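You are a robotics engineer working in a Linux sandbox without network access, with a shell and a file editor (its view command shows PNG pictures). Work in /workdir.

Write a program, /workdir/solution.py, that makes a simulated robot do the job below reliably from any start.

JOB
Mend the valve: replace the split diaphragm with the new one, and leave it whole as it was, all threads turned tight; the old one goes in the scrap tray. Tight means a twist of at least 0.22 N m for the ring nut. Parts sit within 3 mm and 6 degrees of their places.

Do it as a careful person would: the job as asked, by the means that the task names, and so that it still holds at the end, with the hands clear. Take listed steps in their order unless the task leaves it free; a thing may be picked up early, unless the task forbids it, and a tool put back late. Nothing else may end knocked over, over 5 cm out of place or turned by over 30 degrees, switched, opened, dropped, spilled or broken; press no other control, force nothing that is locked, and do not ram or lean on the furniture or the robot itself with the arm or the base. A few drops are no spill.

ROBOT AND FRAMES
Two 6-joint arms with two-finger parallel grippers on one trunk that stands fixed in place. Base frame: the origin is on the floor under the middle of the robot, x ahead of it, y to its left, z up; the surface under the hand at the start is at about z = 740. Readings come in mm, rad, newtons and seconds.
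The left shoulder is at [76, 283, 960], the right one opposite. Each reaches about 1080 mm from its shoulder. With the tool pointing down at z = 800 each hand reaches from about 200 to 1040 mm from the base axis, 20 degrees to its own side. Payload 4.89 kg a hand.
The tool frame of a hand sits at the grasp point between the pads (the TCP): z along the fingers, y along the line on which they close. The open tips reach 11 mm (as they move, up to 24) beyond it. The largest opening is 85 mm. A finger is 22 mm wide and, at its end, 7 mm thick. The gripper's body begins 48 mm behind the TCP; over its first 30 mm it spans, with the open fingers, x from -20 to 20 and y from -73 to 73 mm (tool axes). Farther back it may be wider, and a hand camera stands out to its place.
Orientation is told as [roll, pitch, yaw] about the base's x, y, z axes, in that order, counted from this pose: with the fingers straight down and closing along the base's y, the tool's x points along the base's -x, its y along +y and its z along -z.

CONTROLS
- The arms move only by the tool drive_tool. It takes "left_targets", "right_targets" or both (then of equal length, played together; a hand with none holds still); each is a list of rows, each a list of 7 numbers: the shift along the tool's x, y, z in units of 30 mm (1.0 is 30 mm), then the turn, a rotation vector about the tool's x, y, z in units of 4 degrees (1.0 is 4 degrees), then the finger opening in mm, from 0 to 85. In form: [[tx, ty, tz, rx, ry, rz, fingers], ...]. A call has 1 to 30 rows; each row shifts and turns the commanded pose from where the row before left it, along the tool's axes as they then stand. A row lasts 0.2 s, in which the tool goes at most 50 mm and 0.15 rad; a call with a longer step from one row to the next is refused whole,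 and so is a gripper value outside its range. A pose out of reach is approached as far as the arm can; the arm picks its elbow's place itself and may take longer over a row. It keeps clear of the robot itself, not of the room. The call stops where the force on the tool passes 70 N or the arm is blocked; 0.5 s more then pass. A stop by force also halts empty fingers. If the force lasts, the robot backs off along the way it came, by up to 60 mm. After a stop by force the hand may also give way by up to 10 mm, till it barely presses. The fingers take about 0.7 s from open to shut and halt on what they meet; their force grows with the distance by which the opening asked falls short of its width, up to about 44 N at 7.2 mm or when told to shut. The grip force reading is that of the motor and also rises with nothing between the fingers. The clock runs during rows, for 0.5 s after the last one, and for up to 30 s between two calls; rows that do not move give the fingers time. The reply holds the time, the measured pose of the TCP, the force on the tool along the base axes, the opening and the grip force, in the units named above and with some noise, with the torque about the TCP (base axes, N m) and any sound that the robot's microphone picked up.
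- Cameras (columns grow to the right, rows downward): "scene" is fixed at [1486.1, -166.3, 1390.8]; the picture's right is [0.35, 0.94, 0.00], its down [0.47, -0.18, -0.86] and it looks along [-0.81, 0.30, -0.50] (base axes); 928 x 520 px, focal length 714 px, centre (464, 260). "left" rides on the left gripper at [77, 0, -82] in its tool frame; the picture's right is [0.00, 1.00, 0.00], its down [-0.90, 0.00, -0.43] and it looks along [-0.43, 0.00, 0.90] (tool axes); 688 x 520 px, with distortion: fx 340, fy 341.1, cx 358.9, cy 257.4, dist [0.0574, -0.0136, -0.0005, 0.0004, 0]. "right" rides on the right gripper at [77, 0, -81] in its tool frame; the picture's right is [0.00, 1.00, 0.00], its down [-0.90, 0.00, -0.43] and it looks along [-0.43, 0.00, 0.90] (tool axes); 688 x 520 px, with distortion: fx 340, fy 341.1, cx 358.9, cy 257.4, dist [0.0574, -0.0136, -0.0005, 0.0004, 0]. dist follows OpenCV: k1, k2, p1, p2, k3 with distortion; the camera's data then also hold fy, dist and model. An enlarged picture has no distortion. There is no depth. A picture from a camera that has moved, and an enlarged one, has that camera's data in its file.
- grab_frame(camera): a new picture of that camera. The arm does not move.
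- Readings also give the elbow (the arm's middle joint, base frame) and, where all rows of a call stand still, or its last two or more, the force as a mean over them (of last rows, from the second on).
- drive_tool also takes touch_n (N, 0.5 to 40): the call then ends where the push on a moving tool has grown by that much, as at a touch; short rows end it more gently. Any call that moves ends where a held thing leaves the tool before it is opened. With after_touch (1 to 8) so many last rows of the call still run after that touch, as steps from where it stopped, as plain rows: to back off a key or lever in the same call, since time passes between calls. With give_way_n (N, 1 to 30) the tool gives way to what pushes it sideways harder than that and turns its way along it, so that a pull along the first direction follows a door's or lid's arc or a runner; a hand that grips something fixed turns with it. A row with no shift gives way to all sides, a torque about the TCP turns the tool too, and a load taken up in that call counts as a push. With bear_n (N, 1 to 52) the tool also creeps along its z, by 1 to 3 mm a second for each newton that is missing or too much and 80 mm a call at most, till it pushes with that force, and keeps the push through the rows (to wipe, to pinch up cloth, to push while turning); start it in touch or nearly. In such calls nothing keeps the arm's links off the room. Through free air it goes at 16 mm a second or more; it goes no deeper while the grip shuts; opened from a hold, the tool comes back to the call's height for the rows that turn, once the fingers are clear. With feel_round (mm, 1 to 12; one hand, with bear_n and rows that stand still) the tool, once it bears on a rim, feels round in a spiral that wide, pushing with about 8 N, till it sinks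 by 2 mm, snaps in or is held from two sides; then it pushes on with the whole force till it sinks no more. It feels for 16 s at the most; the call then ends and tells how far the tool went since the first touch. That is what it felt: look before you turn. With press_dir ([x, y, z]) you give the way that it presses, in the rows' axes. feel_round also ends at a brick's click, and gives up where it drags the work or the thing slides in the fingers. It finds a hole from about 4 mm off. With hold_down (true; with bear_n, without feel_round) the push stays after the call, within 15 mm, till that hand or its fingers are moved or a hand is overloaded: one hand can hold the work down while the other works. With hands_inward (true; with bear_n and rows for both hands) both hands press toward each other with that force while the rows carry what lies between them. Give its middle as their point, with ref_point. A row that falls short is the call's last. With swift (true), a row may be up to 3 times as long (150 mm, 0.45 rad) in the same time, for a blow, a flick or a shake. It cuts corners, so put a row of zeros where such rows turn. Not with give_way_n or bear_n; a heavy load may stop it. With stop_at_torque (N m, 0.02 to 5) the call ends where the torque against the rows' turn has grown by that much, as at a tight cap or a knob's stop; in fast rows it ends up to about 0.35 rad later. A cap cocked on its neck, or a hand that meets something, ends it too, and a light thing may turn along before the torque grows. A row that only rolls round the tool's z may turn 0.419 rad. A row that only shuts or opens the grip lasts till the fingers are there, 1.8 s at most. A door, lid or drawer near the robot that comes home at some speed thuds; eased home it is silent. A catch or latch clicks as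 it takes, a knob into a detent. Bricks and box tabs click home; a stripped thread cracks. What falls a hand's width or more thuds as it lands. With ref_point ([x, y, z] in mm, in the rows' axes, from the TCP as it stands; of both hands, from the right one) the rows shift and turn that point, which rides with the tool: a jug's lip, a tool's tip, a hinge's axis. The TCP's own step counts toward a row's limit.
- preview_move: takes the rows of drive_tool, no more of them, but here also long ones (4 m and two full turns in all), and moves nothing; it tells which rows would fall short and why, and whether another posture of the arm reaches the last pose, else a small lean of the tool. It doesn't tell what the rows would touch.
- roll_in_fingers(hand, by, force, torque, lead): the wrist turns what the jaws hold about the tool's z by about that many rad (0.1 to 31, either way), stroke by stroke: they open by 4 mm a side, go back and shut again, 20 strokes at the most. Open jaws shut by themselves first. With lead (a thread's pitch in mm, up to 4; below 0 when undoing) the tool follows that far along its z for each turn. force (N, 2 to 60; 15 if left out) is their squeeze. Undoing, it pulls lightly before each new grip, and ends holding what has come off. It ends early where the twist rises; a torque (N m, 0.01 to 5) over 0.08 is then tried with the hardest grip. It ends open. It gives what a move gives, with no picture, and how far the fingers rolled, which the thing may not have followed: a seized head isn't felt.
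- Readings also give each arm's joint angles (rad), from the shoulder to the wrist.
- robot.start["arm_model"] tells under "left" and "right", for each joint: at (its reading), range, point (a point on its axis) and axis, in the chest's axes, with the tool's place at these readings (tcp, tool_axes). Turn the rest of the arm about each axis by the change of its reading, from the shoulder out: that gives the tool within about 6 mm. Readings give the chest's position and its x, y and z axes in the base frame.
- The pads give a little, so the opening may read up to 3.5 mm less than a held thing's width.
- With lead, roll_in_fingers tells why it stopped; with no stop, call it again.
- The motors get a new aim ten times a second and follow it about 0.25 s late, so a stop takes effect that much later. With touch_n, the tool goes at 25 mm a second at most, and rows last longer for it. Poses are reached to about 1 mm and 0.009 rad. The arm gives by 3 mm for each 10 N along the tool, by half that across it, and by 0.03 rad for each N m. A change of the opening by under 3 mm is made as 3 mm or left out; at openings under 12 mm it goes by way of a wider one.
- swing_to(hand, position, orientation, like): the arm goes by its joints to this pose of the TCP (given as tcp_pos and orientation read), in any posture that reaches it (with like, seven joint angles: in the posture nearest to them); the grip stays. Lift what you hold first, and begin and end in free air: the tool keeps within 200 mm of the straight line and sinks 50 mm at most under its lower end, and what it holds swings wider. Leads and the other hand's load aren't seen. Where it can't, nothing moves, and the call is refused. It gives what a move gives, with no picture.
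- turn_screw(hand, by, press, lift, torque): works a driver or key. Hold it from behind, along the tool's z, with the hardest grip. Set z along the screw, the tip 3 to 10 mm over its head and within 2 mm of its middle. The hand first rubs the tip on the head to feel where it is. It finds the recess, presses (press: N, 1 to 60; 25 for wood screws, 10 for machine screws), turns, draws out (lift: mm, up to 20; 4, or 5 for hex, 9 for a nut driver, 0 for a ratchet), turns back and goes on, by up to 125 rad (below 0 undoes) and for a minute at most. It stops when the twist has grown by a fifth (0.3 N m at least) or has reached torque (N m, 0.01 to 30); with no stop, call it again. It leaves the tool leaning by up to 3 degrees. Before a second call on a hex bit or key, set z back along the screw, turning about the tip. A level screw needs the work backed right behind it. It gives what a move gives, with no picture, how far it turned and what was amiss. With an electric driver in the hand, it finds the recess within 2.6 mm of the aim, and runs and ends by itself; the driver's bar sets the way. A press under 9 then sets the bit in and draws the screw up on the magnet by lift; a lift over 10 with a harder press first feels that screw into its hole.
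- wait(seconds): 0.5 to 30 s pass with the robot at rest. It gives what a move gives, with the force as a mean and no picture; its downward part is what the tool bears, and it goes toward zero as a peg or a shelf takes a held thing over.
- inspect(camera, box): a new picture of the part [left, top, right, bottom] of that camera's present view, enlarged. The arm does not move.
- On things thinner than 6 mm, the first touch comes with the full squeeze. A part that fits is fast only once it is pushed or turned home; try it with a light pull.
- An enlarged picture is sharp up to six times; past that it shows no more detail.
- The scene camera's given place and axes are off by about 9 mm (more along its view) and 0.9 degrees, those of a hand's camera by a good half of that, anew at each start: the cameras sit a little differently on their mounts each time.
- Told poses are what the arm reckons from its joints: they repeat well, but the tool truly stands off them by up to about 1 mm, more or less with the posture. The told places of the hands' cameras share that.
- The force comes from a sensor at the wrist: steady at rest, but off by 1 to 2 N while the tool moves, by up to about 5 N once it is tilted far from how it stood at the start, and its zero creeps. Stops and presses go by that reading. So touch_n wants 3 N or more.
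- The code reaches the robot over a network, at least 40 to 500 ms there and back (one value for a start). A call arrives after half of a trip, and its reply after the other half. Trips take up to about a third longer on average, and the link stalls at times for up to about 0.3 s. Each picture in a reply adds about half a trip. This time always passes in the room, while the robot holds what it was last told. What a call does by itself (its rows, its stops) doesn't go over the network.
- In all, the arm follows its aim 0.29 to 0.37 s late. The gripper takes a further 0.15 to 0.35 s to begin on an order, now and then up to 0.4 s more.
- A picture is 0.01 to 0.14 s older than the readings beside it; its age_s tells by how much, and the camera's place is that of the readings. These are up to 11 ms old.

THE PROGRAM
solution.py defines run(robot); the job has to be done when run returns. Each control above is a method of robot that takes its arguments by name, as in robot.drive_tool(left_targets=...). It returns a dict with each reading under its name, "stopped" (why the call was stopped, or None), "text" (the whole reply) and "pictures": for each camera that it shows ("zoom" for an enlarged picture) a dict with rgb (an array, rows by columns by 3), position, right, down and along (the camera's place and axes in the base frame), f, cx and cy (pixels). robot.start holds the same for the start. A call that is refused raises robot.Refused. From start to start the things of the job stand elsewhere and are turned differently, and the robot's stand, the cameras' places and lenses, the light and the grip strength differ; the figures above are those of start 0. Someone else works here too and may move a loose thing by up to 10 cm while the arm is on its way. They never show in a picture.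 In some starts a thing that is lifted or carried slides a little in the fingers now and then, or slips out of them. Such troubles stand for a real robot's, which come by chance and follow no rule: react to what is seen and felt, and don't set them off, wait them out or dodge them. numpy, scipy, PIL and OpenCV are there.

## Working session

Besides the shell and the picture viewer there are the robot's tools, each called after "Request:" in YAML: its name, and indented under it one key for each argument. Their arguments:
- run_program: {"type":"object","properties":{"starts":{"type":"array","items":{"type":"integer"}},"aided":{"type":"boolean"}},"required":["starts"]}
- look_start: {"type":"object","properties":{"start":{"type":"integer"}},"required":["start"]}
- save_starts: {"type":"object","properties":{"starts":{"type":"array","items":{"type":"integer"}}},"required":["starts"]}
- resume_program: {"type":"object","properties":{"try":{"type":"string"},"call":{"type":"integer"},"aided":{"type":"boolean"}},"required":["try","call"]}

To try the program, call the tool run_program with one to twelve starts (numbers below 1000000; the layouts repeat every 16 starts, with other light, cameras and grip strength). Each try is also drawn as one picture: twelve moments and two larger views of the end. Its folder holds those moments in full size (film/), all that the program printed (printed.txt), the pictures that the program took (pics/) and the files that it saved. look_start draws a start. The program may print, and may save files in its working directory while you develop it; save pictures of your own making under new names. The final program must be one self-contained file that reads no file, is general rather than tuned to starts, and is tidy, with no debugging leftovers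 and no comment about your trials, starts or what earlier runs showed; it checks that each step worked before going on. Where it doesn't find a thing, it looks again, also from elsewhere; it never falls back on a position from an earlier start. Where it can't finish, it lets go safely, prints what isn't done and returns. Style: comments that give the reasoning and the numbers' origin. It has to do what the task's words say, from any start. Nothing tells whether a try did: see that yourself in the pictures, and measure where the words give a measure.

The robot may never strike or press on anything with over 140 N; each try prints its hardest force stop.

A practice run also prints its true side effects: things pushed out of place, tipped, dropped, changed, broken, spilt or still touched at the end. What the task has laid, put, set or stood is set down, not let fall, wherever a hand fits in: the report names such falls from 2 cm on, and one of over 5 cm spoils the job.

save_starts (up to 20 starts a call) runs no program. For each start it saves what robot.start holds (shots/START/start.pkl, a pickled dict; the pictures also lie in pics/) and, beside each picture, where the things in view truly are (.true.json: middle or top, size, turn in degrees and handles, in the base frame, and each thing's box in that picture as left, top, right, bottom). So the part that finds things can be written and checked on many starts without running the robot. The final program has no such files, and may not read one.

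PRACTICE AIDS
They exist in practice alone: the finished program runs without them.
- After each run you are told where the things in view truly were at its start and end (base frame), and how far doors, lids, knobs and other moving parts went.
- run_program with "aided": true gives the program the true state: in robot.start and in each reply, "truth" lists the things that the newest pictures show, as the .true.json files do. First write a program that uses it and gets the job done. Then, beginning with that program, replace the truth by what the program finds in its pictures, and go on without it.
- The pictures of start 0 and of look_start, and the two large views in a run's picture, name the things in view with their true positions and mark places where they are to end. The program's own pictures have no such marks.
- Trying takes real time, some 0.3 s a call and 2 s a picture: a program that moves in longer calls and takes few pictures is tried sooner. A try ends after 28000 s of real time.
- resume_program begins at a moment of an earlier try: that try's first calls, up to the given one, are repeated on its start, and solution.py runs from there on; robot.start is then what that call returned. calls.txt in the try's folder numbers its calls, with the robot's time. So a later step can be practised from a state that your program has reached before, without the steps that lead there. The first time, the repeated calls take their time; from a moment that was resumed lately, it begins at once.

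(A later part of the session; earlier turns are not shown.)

```bash
cd /workdir; ls; ls runs | tail -5; ls runs/014_start11; wc -l src/*.py
```

```text
dev
my
pics
runs
shots
solution.py
src
start0
013_start10
013_start15
013_start19
013_start5
014_start11
calls.txt
film
film.png
log.txt
pics
printed.txt
solution.py
  168 src/10_parts.py
   25 src/15_hand.py
  356 src/20_see.py
  171 src/30_arm.py
  252 src/40_bench.py
  552 src/50_job.py
 1524 total
```

```bash
cd /workdir; cat src/10_parts.py src/15_hand.py
```

```text
from collections import Counter
from functools import lru_cache
from itertools import islice

import cv2
import numpy as np
from scipy.ndimage import distance_transform_edt
from scipy.spatial.transform import Rotation

UP = np.array([0.0, 0.0, 1.0])


def unit(v):
    return v / np.maximum(np.linalg.norm(v, axis=-1, keepdims=True), 1e-9)


def turn(vector):
    return Rotation.from_rotvec(vector).as_matrix()


def frame_about(axis):
    """A rotation matrix whose last column is the axis."""
    side = unit(np.cross([0.0, 1.0, 0.0] if abs(axis[1]) < 0.9 else [1.0, 0.0, 0.0], axis))
    return np.column_stack([side, np.cross(axis, side), axis])


class Shape:
    """A round thing, given by its half section: corners (radius, height over its foot) that run from the
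    bottom outward, up and back. A third entry gives another paint to the face that begins there."""

    CELL = 0.125
    BORDER = 12.0

    def __init__(self, paint, *corners):
        self.section = np.array([c[:2] for c in corners], float)
        self.paints = [c[2] if len(c) > 2 else paint for c in corners]
        self.radius, self.height = self.section.max(axis=0)
        size = (np.array([self.height + 2 * self.BORDER, self.radius + self.BORDER]) / self.CELL).astype(int)
        solid = np.zeros(size, np.uint8)
        cv2.fillPoly(solid, [np.round((self.section + [0, self.BORDER]) / self.CELL).astype(np.int32)], 1)
        self.field = (distance_transform_edt(1 - solid) - distance_transform_edt(solid)) * self.CELL

    def distance(self, radius, height):
        """Signed distance to the surface: from the table near the shape, and straight on from the table's border."""
        rows, columns = (height + self.BORDER) / self.CELL, radius / self.CELL
        row, column = np.clip(rows, 0, self.field.shape[0] - 1), np.minimum(columns, self.field.shape[1] - 1)
        beyond = np.hypot(rows - row, columns - column) * self.CELL
        return self.field[(row + 0.5).astype(int), (column + 0.5).astype(int)] + beyond

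    def faces(self):
        """Each face of the section with its outward normal and paint."""
        for start, end, paint in zip(self.section, np.roll(self.section, -1, axis=0), self.paints):
            if start[0] > 0 or end[0] > 0:
                yield start, end, unit(np.array([end[1] - start[1], start[0] - end[0]])), paint


def diaphragm_shape(paint):
    return Shape(paint, (0, 0), (15, 0), (16.2, 1.3), (16.2, 3.7), (6.9, 3.7), (6.9, 19.4), (3, 19.4), (3, 25.8),
                 (1.8, 27), (0, 27))


# Sections in mm, measured by laying them over enlarged pictures of the parts from several sides.
CAP = Shape("red", (6.6, 0), (13.8, 0), (13.8, 12.7), (12.6, 14), (0, 14), (0, 9.4), (5.3, 9.4), (5.3, 1.4))
COIL = Shape("black", (12.1, 0), (18.8, 0), (18.8, 4, "yellow"), (18.8, 32), (18.8, 36), (12.1, 36),
             (10.9, 34.5, None), (10.9, 1.5))
NUT = Shape("grey", (23.3, 0), (26.2, 0), (26.2, 19), (11.4, 19), (11.4, 17.2, None), (21.8, 17.2, None), (21.8, 1.5))
TUBE = Shape("brass", (9.1, 0), (14.7, 0), (16.2, 1.4), (16.2, 5.5), (19.1, 5.5), (19.1, 9.4), (10.3, 9.4), (10.3, 47.4),
             (8.9, 48.8), (5, 48.8), (5, 56.6), (3.7, 57.8), (0, 57.8), (0, 45, None), (7.4, 45, None), (7.4, 1.7))
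PLUNGER = Shape("steel", (4.9, 0), (7, 0), (7, 7.7), (7, 8.5), (7, 26.4), (5.4, 28), (0, 28), (0, 8, "black"),
                (3.5, 8, "black"), (3.5, 1.4))
STACK = Shape("grey", (0, 0), (26.2, 0), (26.2, 19), (18.8, 19, "black"), (18.8, 23, "yellow"), (18.8, 51, "black"),
              (18.8, 55, "black"), (13.8, 55, "red"), (13.8, 67.7, "red"), (12.6, 69, "red"), (0, 69))  # nut, coil and cap
NECK = Shape("white", (0, 0), (20.9, 0), (20.9, 15.8), (16.8, 15.8), (16.8, 6), (0, 6))


class Body:
    """A shape with a pose: the middle of its foot and the direction of its axis."""

    def __init__(self, shape, foot, axis=UP):
        self.shape, self.foot, self.axis = shape, np.array(foot, float), np.array(axis, float)
        self.middle = self.at(shape.height / 2)
        self.tilt = np.arccos(np.clip(self.axis[2], -1, 1))
        self.top = self.middle[2] + abs(self.axis[2]) * shape.height / 2 + np.sin(self.tilt) * shape.radius

    @classmethod
    def about(cls, shape, middle, axis):
        return cls(shape, middle - axis * shape.height / 2, axis)

    def at(self, height):
        return self.foot + height * self.axis

    def moved(self, axes, shift):
        return Body(self.shape, axes @ self.foot + shift, axes @ self.axis)

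    def distance(self, points):
        offsets = points - self.foot
        height = offsets @ self.axis
        radius = np.sqrt(np.maximum(np.einsum("...i,...i", offsets, offsets) - height ** 2, 0))
        return self.shape.distance(radius, height)

    def outline(self, eye, spacing):
        """Points and tangents on the lines that can show as edges: the rims, and the flanks as seen from eye."""
        frame = frame_about(self.axis)
        points, tangents = [], []
        for radius, height in self.shape.section[self.shape.section[:, 0] > 0]:
            angles = np.linspace(0, 2 * np.pi, max(8, int(2 * np.pi * radius / spacing)), endpoint=False)
            cos, sin = np.cos(angles), np.sin(angles)
            points.append(np.column_stack([radius * cos, radius * sin, np.full_like(cos, height)]))
            tangents.append(np.column_stack([-sin, cos, 0 * cos]))
        x, y, _ = (eye - self.foot) @ frame
        for start, end, normal, _ in self.shape.faces():
            if normal[0] > 0.99 and np.hypot(x, y) > start[0]:
                heights = np.arange(start[1] + spacing / 2, end[1], spacing)
                for side in (-1, 1):
                    angle = np.arctan2(y, x) + side * np.arccos(start[0] / np.hypot(x, y))
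                    points.append(np.outer(heights, UP) + start[0] * np.array([np.cos(angle), np.sin(angle), 0]))
                    tangents.append(np.tile(UP, (len(heights), 1)))
        return self.foot + np.vstack(points) @ frame.T, np.vstack(tangents) @ frame.T

    def skin(self, spacing):
        """Points spread evenly over the surface, with their normals and paints."""
        frame = frame_about(self.axis)
        points, normals, paints = [], [], []
        for start, end, normal, paint in self.shape.faces():
            length = np.linalg.norm(end - start)
            count = int(np.pi * (start[0] + end[0]) * length / spacing ** 2) + 1
            radius, height = (start + np.outer((np.arange(count) + 0.5) / count, end - start)).T
            angles = 2.39996 * np.arange(count)  # the golden angle spreads them without a pattern
            cos, sin = np.cos(angles), np.sin(angles)
            points.append(np.column_stack([radius * cos, radius * sin, height]))
            normals.append(np.column_stack([normal[0] * cos, normal[0] * sin, np.full(count, normal[1])]))
            paints += [paint] * count
        return self.foot + np.vstack(points) @ frame.T, np.vstack(normals) @ frame.T, np.array(paints, object)

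    def surface(self, spacing):
        """Points on the rims and the faces."""
        return np.vstack([self.outline(self.foot, spacing)[0], self.skin(spacing)[0]])


class Box:
    """A block from low to high in a frame of its own (origin, axes)."""

    def __init__(self, low, high, origin=(0, 0, 0), axes=np.eye(3)):
        self.half, self.axes = np.abs(np.subtract(high, low)) / 2, axes
        self.middle = origin + axes @ np.add(low, high) / 2
        self.top = self.middle[2] + np.abs(axes[2]) @ self.half

    def distance(self, points):
        beyond = np.abs((points - self.middle) @ self.axes) - self.half
        return np.linalg.norm(np.maximum(beyond, 0), axis=-1) + np.minimum(beyond.max(axis=-1), 0)

    def surface(self, spacing):
        """Points on its faces, the corners among them."""
        ticks = [np.linspace(-1, 1, int(np.ceil(2 * h / spacing)) + 1) for h in np.maximum(self.half, 0.1)]
        grid = np.stack(np.meshgrid(*ticks), axis=-1).reshape(-1, 3)
        return self.middle + (grid[np.abs(grid).max(axis=1) == 1] * self.half) @ self.axes.T


RAY_STEPS = np.concatenate([np.arange(0.5, 4, 0.5), np.arange(4, 70, 1.5)])


def in_sight(points, eye, bodies):
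    """Which points the eye sees, with these bodies in the way."""
    rays = points[:, None] + RAY_STEPS[:, None] * unit(eye - points)[:, None]
    seen = np.ones(len(points), bool)
    for body in bodies:
        seen[seen] = body.distance(rays[seen]).min(axis=1) > -0.3
    return seen


def tip_reach(opening):
    """How far the fingertips stand beyond the TCP: they swing on 57 mm links, from 11 mm open to 24 mm shut."""
    return 11 + 0.94 * (np.sqrt(57.1 ** 2 - (opening / 2 - 4.9) ** 2) - 43)


def finger_boxes(opening, origin=(0, 0, 0), axes=np.eye(3)):
    """Both fingers in the tool frame: pad, back and links, measured from pictures of the gripper."""
    y, z = opening / 2, tip_reach(opening)
    blocks = [(11, y, y + 7, z - 37, z), (11, y + 7, y + 13.5, z - 37, z - 6), (14, y + 7, y + 21, z - 40, z - 28),
              (14, y + 4, y + 29, z - 56, z - 38), (19.5, y + 6, y + 20, -60, z - 40)]
    return [Box((-x, side * y0, z0), (x, side * y1, z1), origin, axes) for x, y0, y1, z0, z1 in blocks for side in (-1, 1)]


CAMERA = np.array([77.0, 0.0, -82.0])  # in the tool frame, as the task tells it
# The rest of the hand in the tool frame: palm with links, housing, camera with its bracket, and the box opposite.
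HAND_BOXES = [Box((-20, -73, -100), (20, 73, -48)), Box((-38, -38, -200), (38, 38, -85)),
              Box((38, -24, -125), (97, 24, -81)), Box((-54, -18, -120), (-31, 18, -80))]


@lru_cache(maxsize=None)
def hand_points(opening):
    """Points all over the hand in the tool frame, densest on the fingers."""
    return np.vstack([box.surface(6) for box in finger_boxes(opening)] + [box.surface(14) for box in HAND_BOXES])
```

```bash
cd /workdir; cat src/20_see.py
```

```text
# A paint's colour next to the table's, which cancels the light and the camera's cast: the logarithms of red over
# green, blue over green and brightness, as (mean, spread), sampled from pictures of the parts.
PAINTS = {
    "table": ((0.0, 0.0, -0.1), (0.06, 0.06, 0.5)),
    "red": ((1.2, -0.22, -0.7), (0.32, 0.16, 0.8)),
    "yellow": ((0.3, -1.15, -0.5), (0.12, 0.32, 0.7)),
    "brass": ((0.35, -1.0, -0.7), (0.15, 0.32, 0.8)),
    "brown": ((0.38, -0.41, -0.9), (0.09, 0.11, 0.5)),
    "blue": ((-0.42, 0.42, -0.5), (0.18, 0.14, 0.7)),
    "grey": ((0.12, -0.11, -0.55), (0.05, 0.05, 0.45)),
    "black": ((0.14, -0.13, -1.1), (0.09, 0.09, 0.45)),
    "steel": ((0.15, -0.17, 0.0), (0.06, 0.07, 0.7)),
    "white": ((0.16, -0.21, 0.2), (0.08, 0.09, 0.4)),
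}
FAINT_EDGE = 0.08  # a step of 8 % in colour: well over the grain, and about what a crease in one paint shows
HEADINGS = 8  # directions into which the coarse search sorts edges


class View:
    """A picture without distortion, with the camera's place. mount is what is known of the camera's error:
    a shift (mm) and a turn (rad) in its own axes."""

    def __init__(self, picture, mount, table_colour=None):
        self.rgb, self.table_colour = picture["rgb"], table_colour
        self.usable = np.ones(self.rgb.shape[:2], np.uint8)
        self.focal = np.array([picture["f"], picture.get("fy", picture["f"])])
        self.centre = np.array([picture["cx"], picture["cy"]])
        if picture.get("dist") is not None:
            matrix = np.array([[self.focal[0], 0, self.centre[0]], [0, self.focal[1], self.centre[1]], [0, 0, 1]])
            self.rgb, self.usable = (cv2.undistort(i, matrix, np.array(picture["dist"])) for i in (self.rgb, self.usable))
        self.usable = cv2.erode(self.usable, np.ones((7, 7), np.uint8), borderValue=0)
        told = np.column_stack([picture["right"], picture["down"], picture["along"]])
        self.told = np.array(picture["position"], float), Rotation.from_matrix(told).as_matrix()
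        self.correct(mount)
        self.known = np.zeros_like(self.usable)
        self._maps = {}

    def correct(self, mount):
        self.eye = self.told[0] + self.told[1] @ mount[:3]
        self.axes = self.told[1] @ turn(mount[3:])

    def project(self, points):
        local = (points - self.eye) @ self.axes
        return local[..., :2] / np.maximum(local[..., 2:], 5.0) * self.focal + self.centre

    def scale(self, point):
        """Pixels per mm at a point."""
        return self.focal[0] / max((point - self.eye) @ self.axes[:, 2], 50.0)

    def cast(self, pixels, z):
        """Where the rays through these pixels meet the level z."""
        flat = (np.asarray(pixels, float) - self.centre) / self.focal
        rays = np.concatenate([flat, np.ones_like(flat[..., :1])], axis=-1) @ self.axes.T
        return self.eye + rays * (z - self.eye[2]) / np.minimum(rays[..., 2:], -1e-6)

    def index(self, pixels):
        """Rows and columns of these pixels; those outside land on the border, which is never usable."""
        height, width = self.usable.shape
        return (np.clip(pixels[..., 1] + 0.5, 0, height - 1).astype(int),
                np.clip(pixels[..., 0] + 0.5, 0, width - 1).astype(int))

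    def shows(self, pixels):
        return self.usable[self.index(pixels)] > 0

    def covered_by(self, things):
        """The pixels within the outlines of these boxes or bodies."""
        mask = np.zeros_like(self.usable)
        for thing in things:
            cv2.fillConvexPoly(mask, cv2.convexHull(np.rint(self.project(thing.surface(15))).astype(np.int32)), 1)
        return mask

    def colour_at(self, points):
        pixels = self.project(points)
        return np.median(self.rgb[self.index(pixels[self.shows(pixels)])], axis=0)

    def paint(self, name):
        """For each pixel, how well it matches the paint, from 0 to 1; half of that where a known thing shows."""
        if "tint" not in self._maps:
            soft = cv2.GaussianBlur(self.rgb.astype(np.float32), (0, 0), 1.2)
            red, green, blue = cv2.split(np.log((soft + 8) / np.float32(self.table_colour + 8)))
            self._maps["tint"] = np.dstack([red - green, blue - green, (red + green + blue) / 3])
        if name not in self._maps:
            mean, spread = np.float32(PAINTS[name])
            match = np.exp(-0.25 * (((self._maps["tint"] - mean) / spread) ** 2).sum(axis=2))
            self._maps[name] = match * self.usable / (1 + self.known)
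        return self._maps[name]

    def slopes(self, blur):
        """The colour's change along columns and rows, scaled so that a step reads the same at any blur.
        Logarithms make an edge in the shade count like one in the light."""
        blur = max(1.0, round(blur * 2) / 2)
        if blur not in self._maps:
            soft = cv2.GaussianBlur(np.log(self.rgb.astype(np.float32) + 25), (0, 0), blur)
            self._maps[blur] = [cv2.Sobel(soft, -1, *d, scale=2.5 * blur / 8) for d in ((1, 0), (0, 1))]
        return self._maps[blur]

    def edge_maps(self, slack):
        """For each heading and pixel, whether an edge of that heading passes within slack pixels, from 0 to 1."""
        key = ("edges", max(1, round(slack)))
        if key not in self._maps:
            dx, dy = self.slopes(min(slack / 3, 2))
            disc = cv2.getStructuringElement(cv2.MORPH_ELLIPSE, (key[1] | 1,) * 2)
            maps = []
            for angle in np.arange(HEADINGS) * np.pi / HEADINGS:
                votes = edge_vote(step_across(dx, dy, float(np.cos(angle)), float(np.sin(angle))) / 2)
                maps.append(cv2.GaussianBlur(cv2.dilate(votes, disc), (0, 0), key[1] / 3))
            self._maps[key] = np.where(self.usable, maps, np.float32(0.25))  # the unseen speaks neither for nor against
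        return self._maps[key]

    def normals(self, points, tangents):
        along = unit(self.project(points + 0.1 * tangents) - self.project(points))
        return np.column_stack([along[:, 1], -along[:, 0]])

    def edges_of(self, body, others, spacing):
        """The body's visible edge points and their tangents; where edges coincide in the picture, one is kept."""
        points, tangents = body.outline(self.eye, spacing)
        seen = np.flatnonzero(in_sight(points, self.eye, [body, *others]))
        cells = np.floor(self.project(points[seen]) / (0.6 * spacing * self.scale(body.middle)))
        seen = seen[np.unique(cells @ [1, 1e4], return_index=True)[1]]
        return points[seen], tangents[seen]

    def faces_of(self, body, others, spacing):
        """Points on the body's visible faces, by paint."""
        points, normals, paints = body.skin(spacing)
        seen = (unit(self.eye - points) * normals).sum(axis=1) > 0.45
        seen[seen] = in_sight(points[seen], self.eye, [body, *others])
        return {paint: points[seen & (paints == paint)] for paint in set(paints[seen]) - {None}}

    def likeness(self, edges, faces, shifts, slack):
        """How well edges (points, tangents) and painted faces show in the picture under each of the shifts."""
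        middle = np.median(shifts, axis=0)
        normals = self.normals(edges[0] + middle, edges[1])
        headings = np.rint(np.arctan2(normals[:, 1], normals[:, 0]) / np.pi * HEADINGS).astype(int) % HEADINGS
        maps = self.edge_maps(slack * self.scale(middle + edges[0].mean(axis=0)))
        score = maps[(headings, *self.index(self.project(shifts[:, None] + edges[0])))].mean(axis=1)
        count = sum(map(len, faces.values()))
        for paint, points in faces.items():
            score += 0.6 * self.paint(paint)[self.index(self.project(shifts[:, None] + points))].sum(axis=1) / count
        return score

    def patches(self, paint, z, area):
        """The middles, cast onto the level z, of the patches of a paint that have about this area (mm2), best first."""
        mask = cv2.morphologyEx(np.uint8(self.paint(paint) > 0.5), cv2.MORPH_CLOSE, np.ones((3, 3)))
        _, _, stats, middles = cv2.connectedComponentsWithStats(mask)
        places = self.cast(middles[1:], z)
        misfit = np.abs(np.log(stats[1:, cv2.CC_STAT_AREA] / np.array([self.scale(p) ** 2 for p in places]) / area))
        return [places[i] for i in np.argsort(misfit) if misfit[i] < 2]


def step_across(dx, dy, nx, ny):
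    """The colour step across an edge with this normal; a step along it counts against it."""
    across, along = dx * nx + dy * ny, dy * nx - dx * ny
    across, along = (np.sqrt(np.einsum("...i,...i", step, step)) for step in (across, along))
    return np.maximum(across - 1.5 * along, 0)


def edge_vote(step):
    return step ** 2 / (step ** 2 + FAINT_EDGE ** 2)


def edge_equations(view, body, others, reach):
    """Searches across each of the body's edges for the picture's, within about reach (mm). Returns how each edge
    point moves with the body's shift and turn and with the camera's, how far it should move, and its weight."""
    points, tangents = view.edges_of(body, others, 1.5)
    keep = view.shows(view.project(points))
    if keep.sum() < 5:
        return np.zeros((0, 12)), np.zeros(0), np.zeros(0)
    points, normals = points[keep], view.normals(points[keep], tangents[keep])
    scale = view.scale(body.middle)
    spread = max(reach * scale, 1.0)
    ticks, tick = np.linspace(-3 * spread, 3 * spread, 31, retstep=True)
    pixels = np.float32(view.project(points)[:, None] + ticks[:, None] * normals[:, None])
    dx, dy = (cv2.remap(slope, pixels, None, cv2.INTER_LINEAR) for slope in view.slopes(min(spread / 3, 4)))
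    steps = step_across(dx, dy, normals[:, None, :1], normals[:, None, 1:])
    before, here, after = steps[:, :-2], steps[:, 1:-1], steps[:, 2:]
    peak = (here > before) & (here >= after)
    offsets = ticks[1:-1] + peak * tick * 0.5 * (after - before) / np.maximum(2 * here - before - after, 1e-6)
    votes = peak * edge_vote(here) * np.exp(-0.5 * (offsets / spread) ** 2)
    best = np.arange(len(points)), votes.argmax(axis=1)
    local = (points - view.eye) @ view.axes
    pull = normals * view.focal / local[:, 2:]
    pull = np.column_stack([pull, -(pull * local[:, :2]).sum(axis=1) / local[:, 2]]) / scale
    world = pull @ view.axes.T
    rates = np.hstack([world, np.cross(points - body.middle, world), -pull, -np.cross(local, pull)])
    return rates, offsets[best] / scale, votes[best]


def solve_step(equations, columns, reach, spreads, so_far):
    """The least-squares step for these columns of the edge equations, given how far each may stray in all."""
    rates, offsets, weights = (np.concatenate(part) for part in zip(*equations))
    weighted = rates[:, columns].T * weights / (3 * reach) ** 2  # neighbouring points err together
    stiffness = 1 / np.square(spreads)
    return np.linalg.solve(weighted @ rates[:, columns] + np.diag(stiffness), weighted @ offsets - stiffness * so_far)


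class Match:
    """A body laid onto the edges in some views. shift (mm) and tilt (rad) tell how far the guess may be off.
    support is the share of its edges that show, colour how well its paints do, and score ranks rival poses."""

    def __init__(self, body, views, others, shift=(10, 10, 10), tilt=0.4):
        moved = np.zeros(6)
        for reach in (2, 1.5, 1.2, 1, 0.7, 0.5, 0.35, 0.35):
            equations = [edge_equations(view, body, others, reach) for view in views]
            step = solve_step(equations, slice(6), reach, [*shift, tilt, tilt, tilt], moved)
            moved += step
            body = Body.about(body.shape, body.middle + step[:3], turn(step[3:]) @ body.axis)
        votes = np.concatenate([weights for _, _, weights in equations])
        paints = [np.zeros(0)]
        for view in views:
            for paint, points in view.faces_of(body, others, 2.5).items():
                pixels = view.project(points)
                paints.append(view.paint(paint)[view.index(pixels[view.shows(pixels)])])
        paints = np.concatenate(paints)
        self.body = body
        self.support = votes.sum() / max(len(votes), 25 * len(views))
        self.colour = paints.sum() / max(len(paints), 5)
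        # A pose that explains more edges beats one that merely claims fewer.
        self.score = (votes - 0.3).sum() * (0.3 + self.colour)
        # True poses have a support of 0.55 to 0.9, chance ones of under 0.4.
        self.good = self.support > 0.47 and self.colour > 0.2


def grid(centre, radius, step):
    """Points of the plane within radius of a centre."""
    ticks = np.arange(-(radius // step), radius // step + 1) * step
    points = np.stack(np.meshgrid(ticks, ticks), axis=-1).reshape(-1, 2)
    return points[np.linalg.norm(points, axis=1) <= radius] + centre[:2]


def search(shape, views, places, axes, ground, slack, count):
    """The likeliest bodies with their middle over one of the places and one of the axes, resting on the ground
    (a function that gives the height under points)."""
    found = []
    spacing = max(shape.radius, shape.height / 2) / 4
    for axis in axes:
        body = Body.about(shape, np.zeros(3), axis)
        hull = body.surface(1.5 * spacing)
        under = hull[:, :2] - 2 * unit(hull[:, :2])  # 2 mm slimmer, or what lies against a wall would land on top of it
        middles = np.column_stack([places, (ground(places[:, None] + under) - hull[:, 2]).max(axis=1)])
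        body = Body.about(shape, np.median(middles, axis=0), axis)
        scores = sum(view.likeness(view.edges_of(body, (), spacing), view.faces_of(body, (), spacing),
                                   middles - body.middle, slack) for view in views)
        for _ in range(min(count, 3)):
            best = scores.argmax()
            found.append((scores[best], Body.about(shape, middles[best], axis)))
            scores[np.linalg.norm(places - places[best], axis=1) < 3 * slack] = 0
    return [body for _, body in sorted(found, key=lambda entry: -entry[0])[:count]]


def directions(tilts):
    """Unit vectors at these tilts (degrees) from upright, about 20 degrees apart all round."""
    return [np.array([np.sin(tilt) * np.cos(angle), np.sin(tilt) * np.sin(angle), np.cos(tilt)])
            for tilt in np.radians(tilts)
            for angle in np.linspace(0, 2 * np.pi, max(1, round(18 * np.sin(tilt))), endpoint=False)]


def best_match(shape, views, places, axes, ground, others):
    """The pose that suits the views best: a coarse search, a finer one round each of its likeliest finds
    (either way up, since the ends of some parts look alike), and then the edge fit."""
    guesses = search(shape, views, places, axes, ground, 2.5, 14)
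    if len(axes) == 1:
        guesses = search(shape, views, grid(guesses[0].middle, 4, 1), axes, ground, 1, 1)
        return Match(guesses[0], views, others, (5, 5, 1.5), 0.03)
    matches = []
    for guess in guesses + [Body.about(shape, g.middle, -g.axis) for g in guesses[:3]]:
        sides = frame_about(guess.axis)[:, :2]
        near = [unit(guess.axis + sides @ offset) for offset in grid(np.zeros(2), 0.21, 0.1)]
        guess, = search(shape, views, grid(guess.middle, 5, 1), near, ground, 1, 1)
        matches.append(Match(guess, views, others, (3, 3, 3), 0.1))
    return max(matches, key=lambda match: match.score)


class Sketch:
    """A larger thing that stands flat on the table, known by one rectangle of it (corners in its own frame), the
    paint inside that, the boxes that it fills, and the yaws (degrees) that it may have."""

    def __init__(self, corners, paint, boxes, yaws):
        corners = np.array(corners, float)
        sides = np.roll(corners, -1, axis=0) - corners
        along = np.linspace(0.1, 0.9, 12)[:, None, None]
        self.points, self.tangents = (corners + along * sides).reshape(-1, 3), np.tile(unit(sides), (12, 1))
        self.faces = {paint: self.points + 3 * np.roll(self.tangents, -1, axis=0)}
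        self.blocks, self.yaws = boxes, np.radians(yaws)
        self.place, self.yaw = None, 0.0

    def boxes(self):
        axes = turn(self.yaw * UP)
        return [Box(-b.half, b.half, self.place + axes @ b.middle, axes @ b.axes) for b in self.blocks]

    def best(self, view, centre, radius, yaws, slack):
        """The best of a grid of places and yaws, as (score, place, yaw)."""
        places = grid(centre, radius, slack)
        places = np.column_stack([places, np.full(len(places), centre[2])])
        found = []
        for yaw in yaws:
            axes = turn(yaw * UP)
            faces = {paint: points @ axes.T for paint, points in self.faces.items()}
            scores = view.likeness((self.points @ axes.T, self.tangents @ axes.T), faces, places, 1.5 * slack)
            scores -= 0.01 * np.linalg.norm(places - centre, axis=1) / radius  # where nothing shows, it stays put
            found.append((scores.max(), places[scores.argmax()], yaw))
        return max(found, key=lambda entry: entry[0])

    def near(self, view, place, yaw, slack):
        """The best pose within six times slack (mm) of this one."""
        spread = 3 * slack / np.linalg.norm(self.points[:, :2], axis=1).max()
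        return self.best(view, place, 6 * slack, yaw + spread * np.array([0, -1, 1, -2, 2, -3, 3]) / 3, slack)

    def watch(self, view, leads, radius, slack):
        """Looks for it round the leads, and takes the new pose if that shows clearly, and better than the old.
        A full view scores about 1.3: up to 1 for its edges and 0.6 for its paint."""
        old = 0 if self.place is None else self.near(view, self.place, self.yaw, slack)[0]
        for lead in leads:
            score, place, yaw = self.near(view, *self.best(view, lead, radius, self.yaws, 3 * slack)[1:], slack)
            if score > max(0.9, old + 0.12):
                old, self.place, self.yaw = score, place, yaw

    def sharpen(self, view):
        """Corrects its pose from a closer view, which may show only a part of it."""
        if self.place is not None:
            score, place, yaw = self.near(view, self.place, self.yaw, 2.5)
            if score > 0.6:
                _, self.place, self.yaw = self.near(view, place, yaw, 1)


def leaflet_sketch():
    """An A3 sheet (420 by 297 mm) on a card stand. It faces its own -y and leans back from its lower edge."""
    lean = np.radians(26.5)
    back, top = 297 * np.sin(lean), 297 * np.cos(lean)
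    boxes = [Box((-210, 0, 0), (210, 6, 297), axes=turn([-lean, 0, 0])), Box((-210, 0, 0), (210, 195, 5))]
    sketch = Sketch([(-210, 0, 0), (210, 0, 0), (210, back, top), (-210, back, top)], "white", boxes, range(-66, 67, 3))
    # The table in front of it tells the lower edge from the frame that is printed beside it.
    sketch.faces["table"] = np.linspace((-200, -4, 0), (200, -4, 0), 24)
    return sketch


def tray_sketch():
    """The scrap tray: 110 by 85 mm and 22 high, with a floor of 4 mm and walls of 3."""
    walls = [Box((52 * s, -42.5, 0), (55 * s, 42.5, 22)) for s in (-1, 1)]
    walls += [Box((-55, 39.5 * s, 0), (55, 42.5 * s, 22)) for s in (-1, 1)]
    return Sketch([(-55, -42.5, 22), (55, -42.5, 22), (55, 42.5, 22), (-55, 42.5, 22)], "red",
                  [Box((-55, -42.5, 0), (55, 42.5, 4)), *walls], range(-90, 90, 8))


def base_sketch():
    """The valve's plate and housing about its axis, with the inlet and the hose barb as one bar through it."""
    return Sketch([(-70, -42, 3), (70, -42, 3), (70, 42, 3), (-70, 42, 3)], "steel",
                  [Box((-70, -42, 0), (70, 42, 3)), Box((-32, -23, 0), (32, 23, 42)), Box((-62, -10, 12), (62, 10, 32))],
                  range(-90, 90, 2))


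def best_along(body, way, shifts, views, others, play):
    """The best match among these shifts of a body along one way, for a body that has play (mm) across it."""
    return max((Match(Body(body.shape, body.foot + shift * way, body.axis), views, others, (play, play, 3), 0.03 * play)
                for shift in shifts), key=lambda match: match.score)
```

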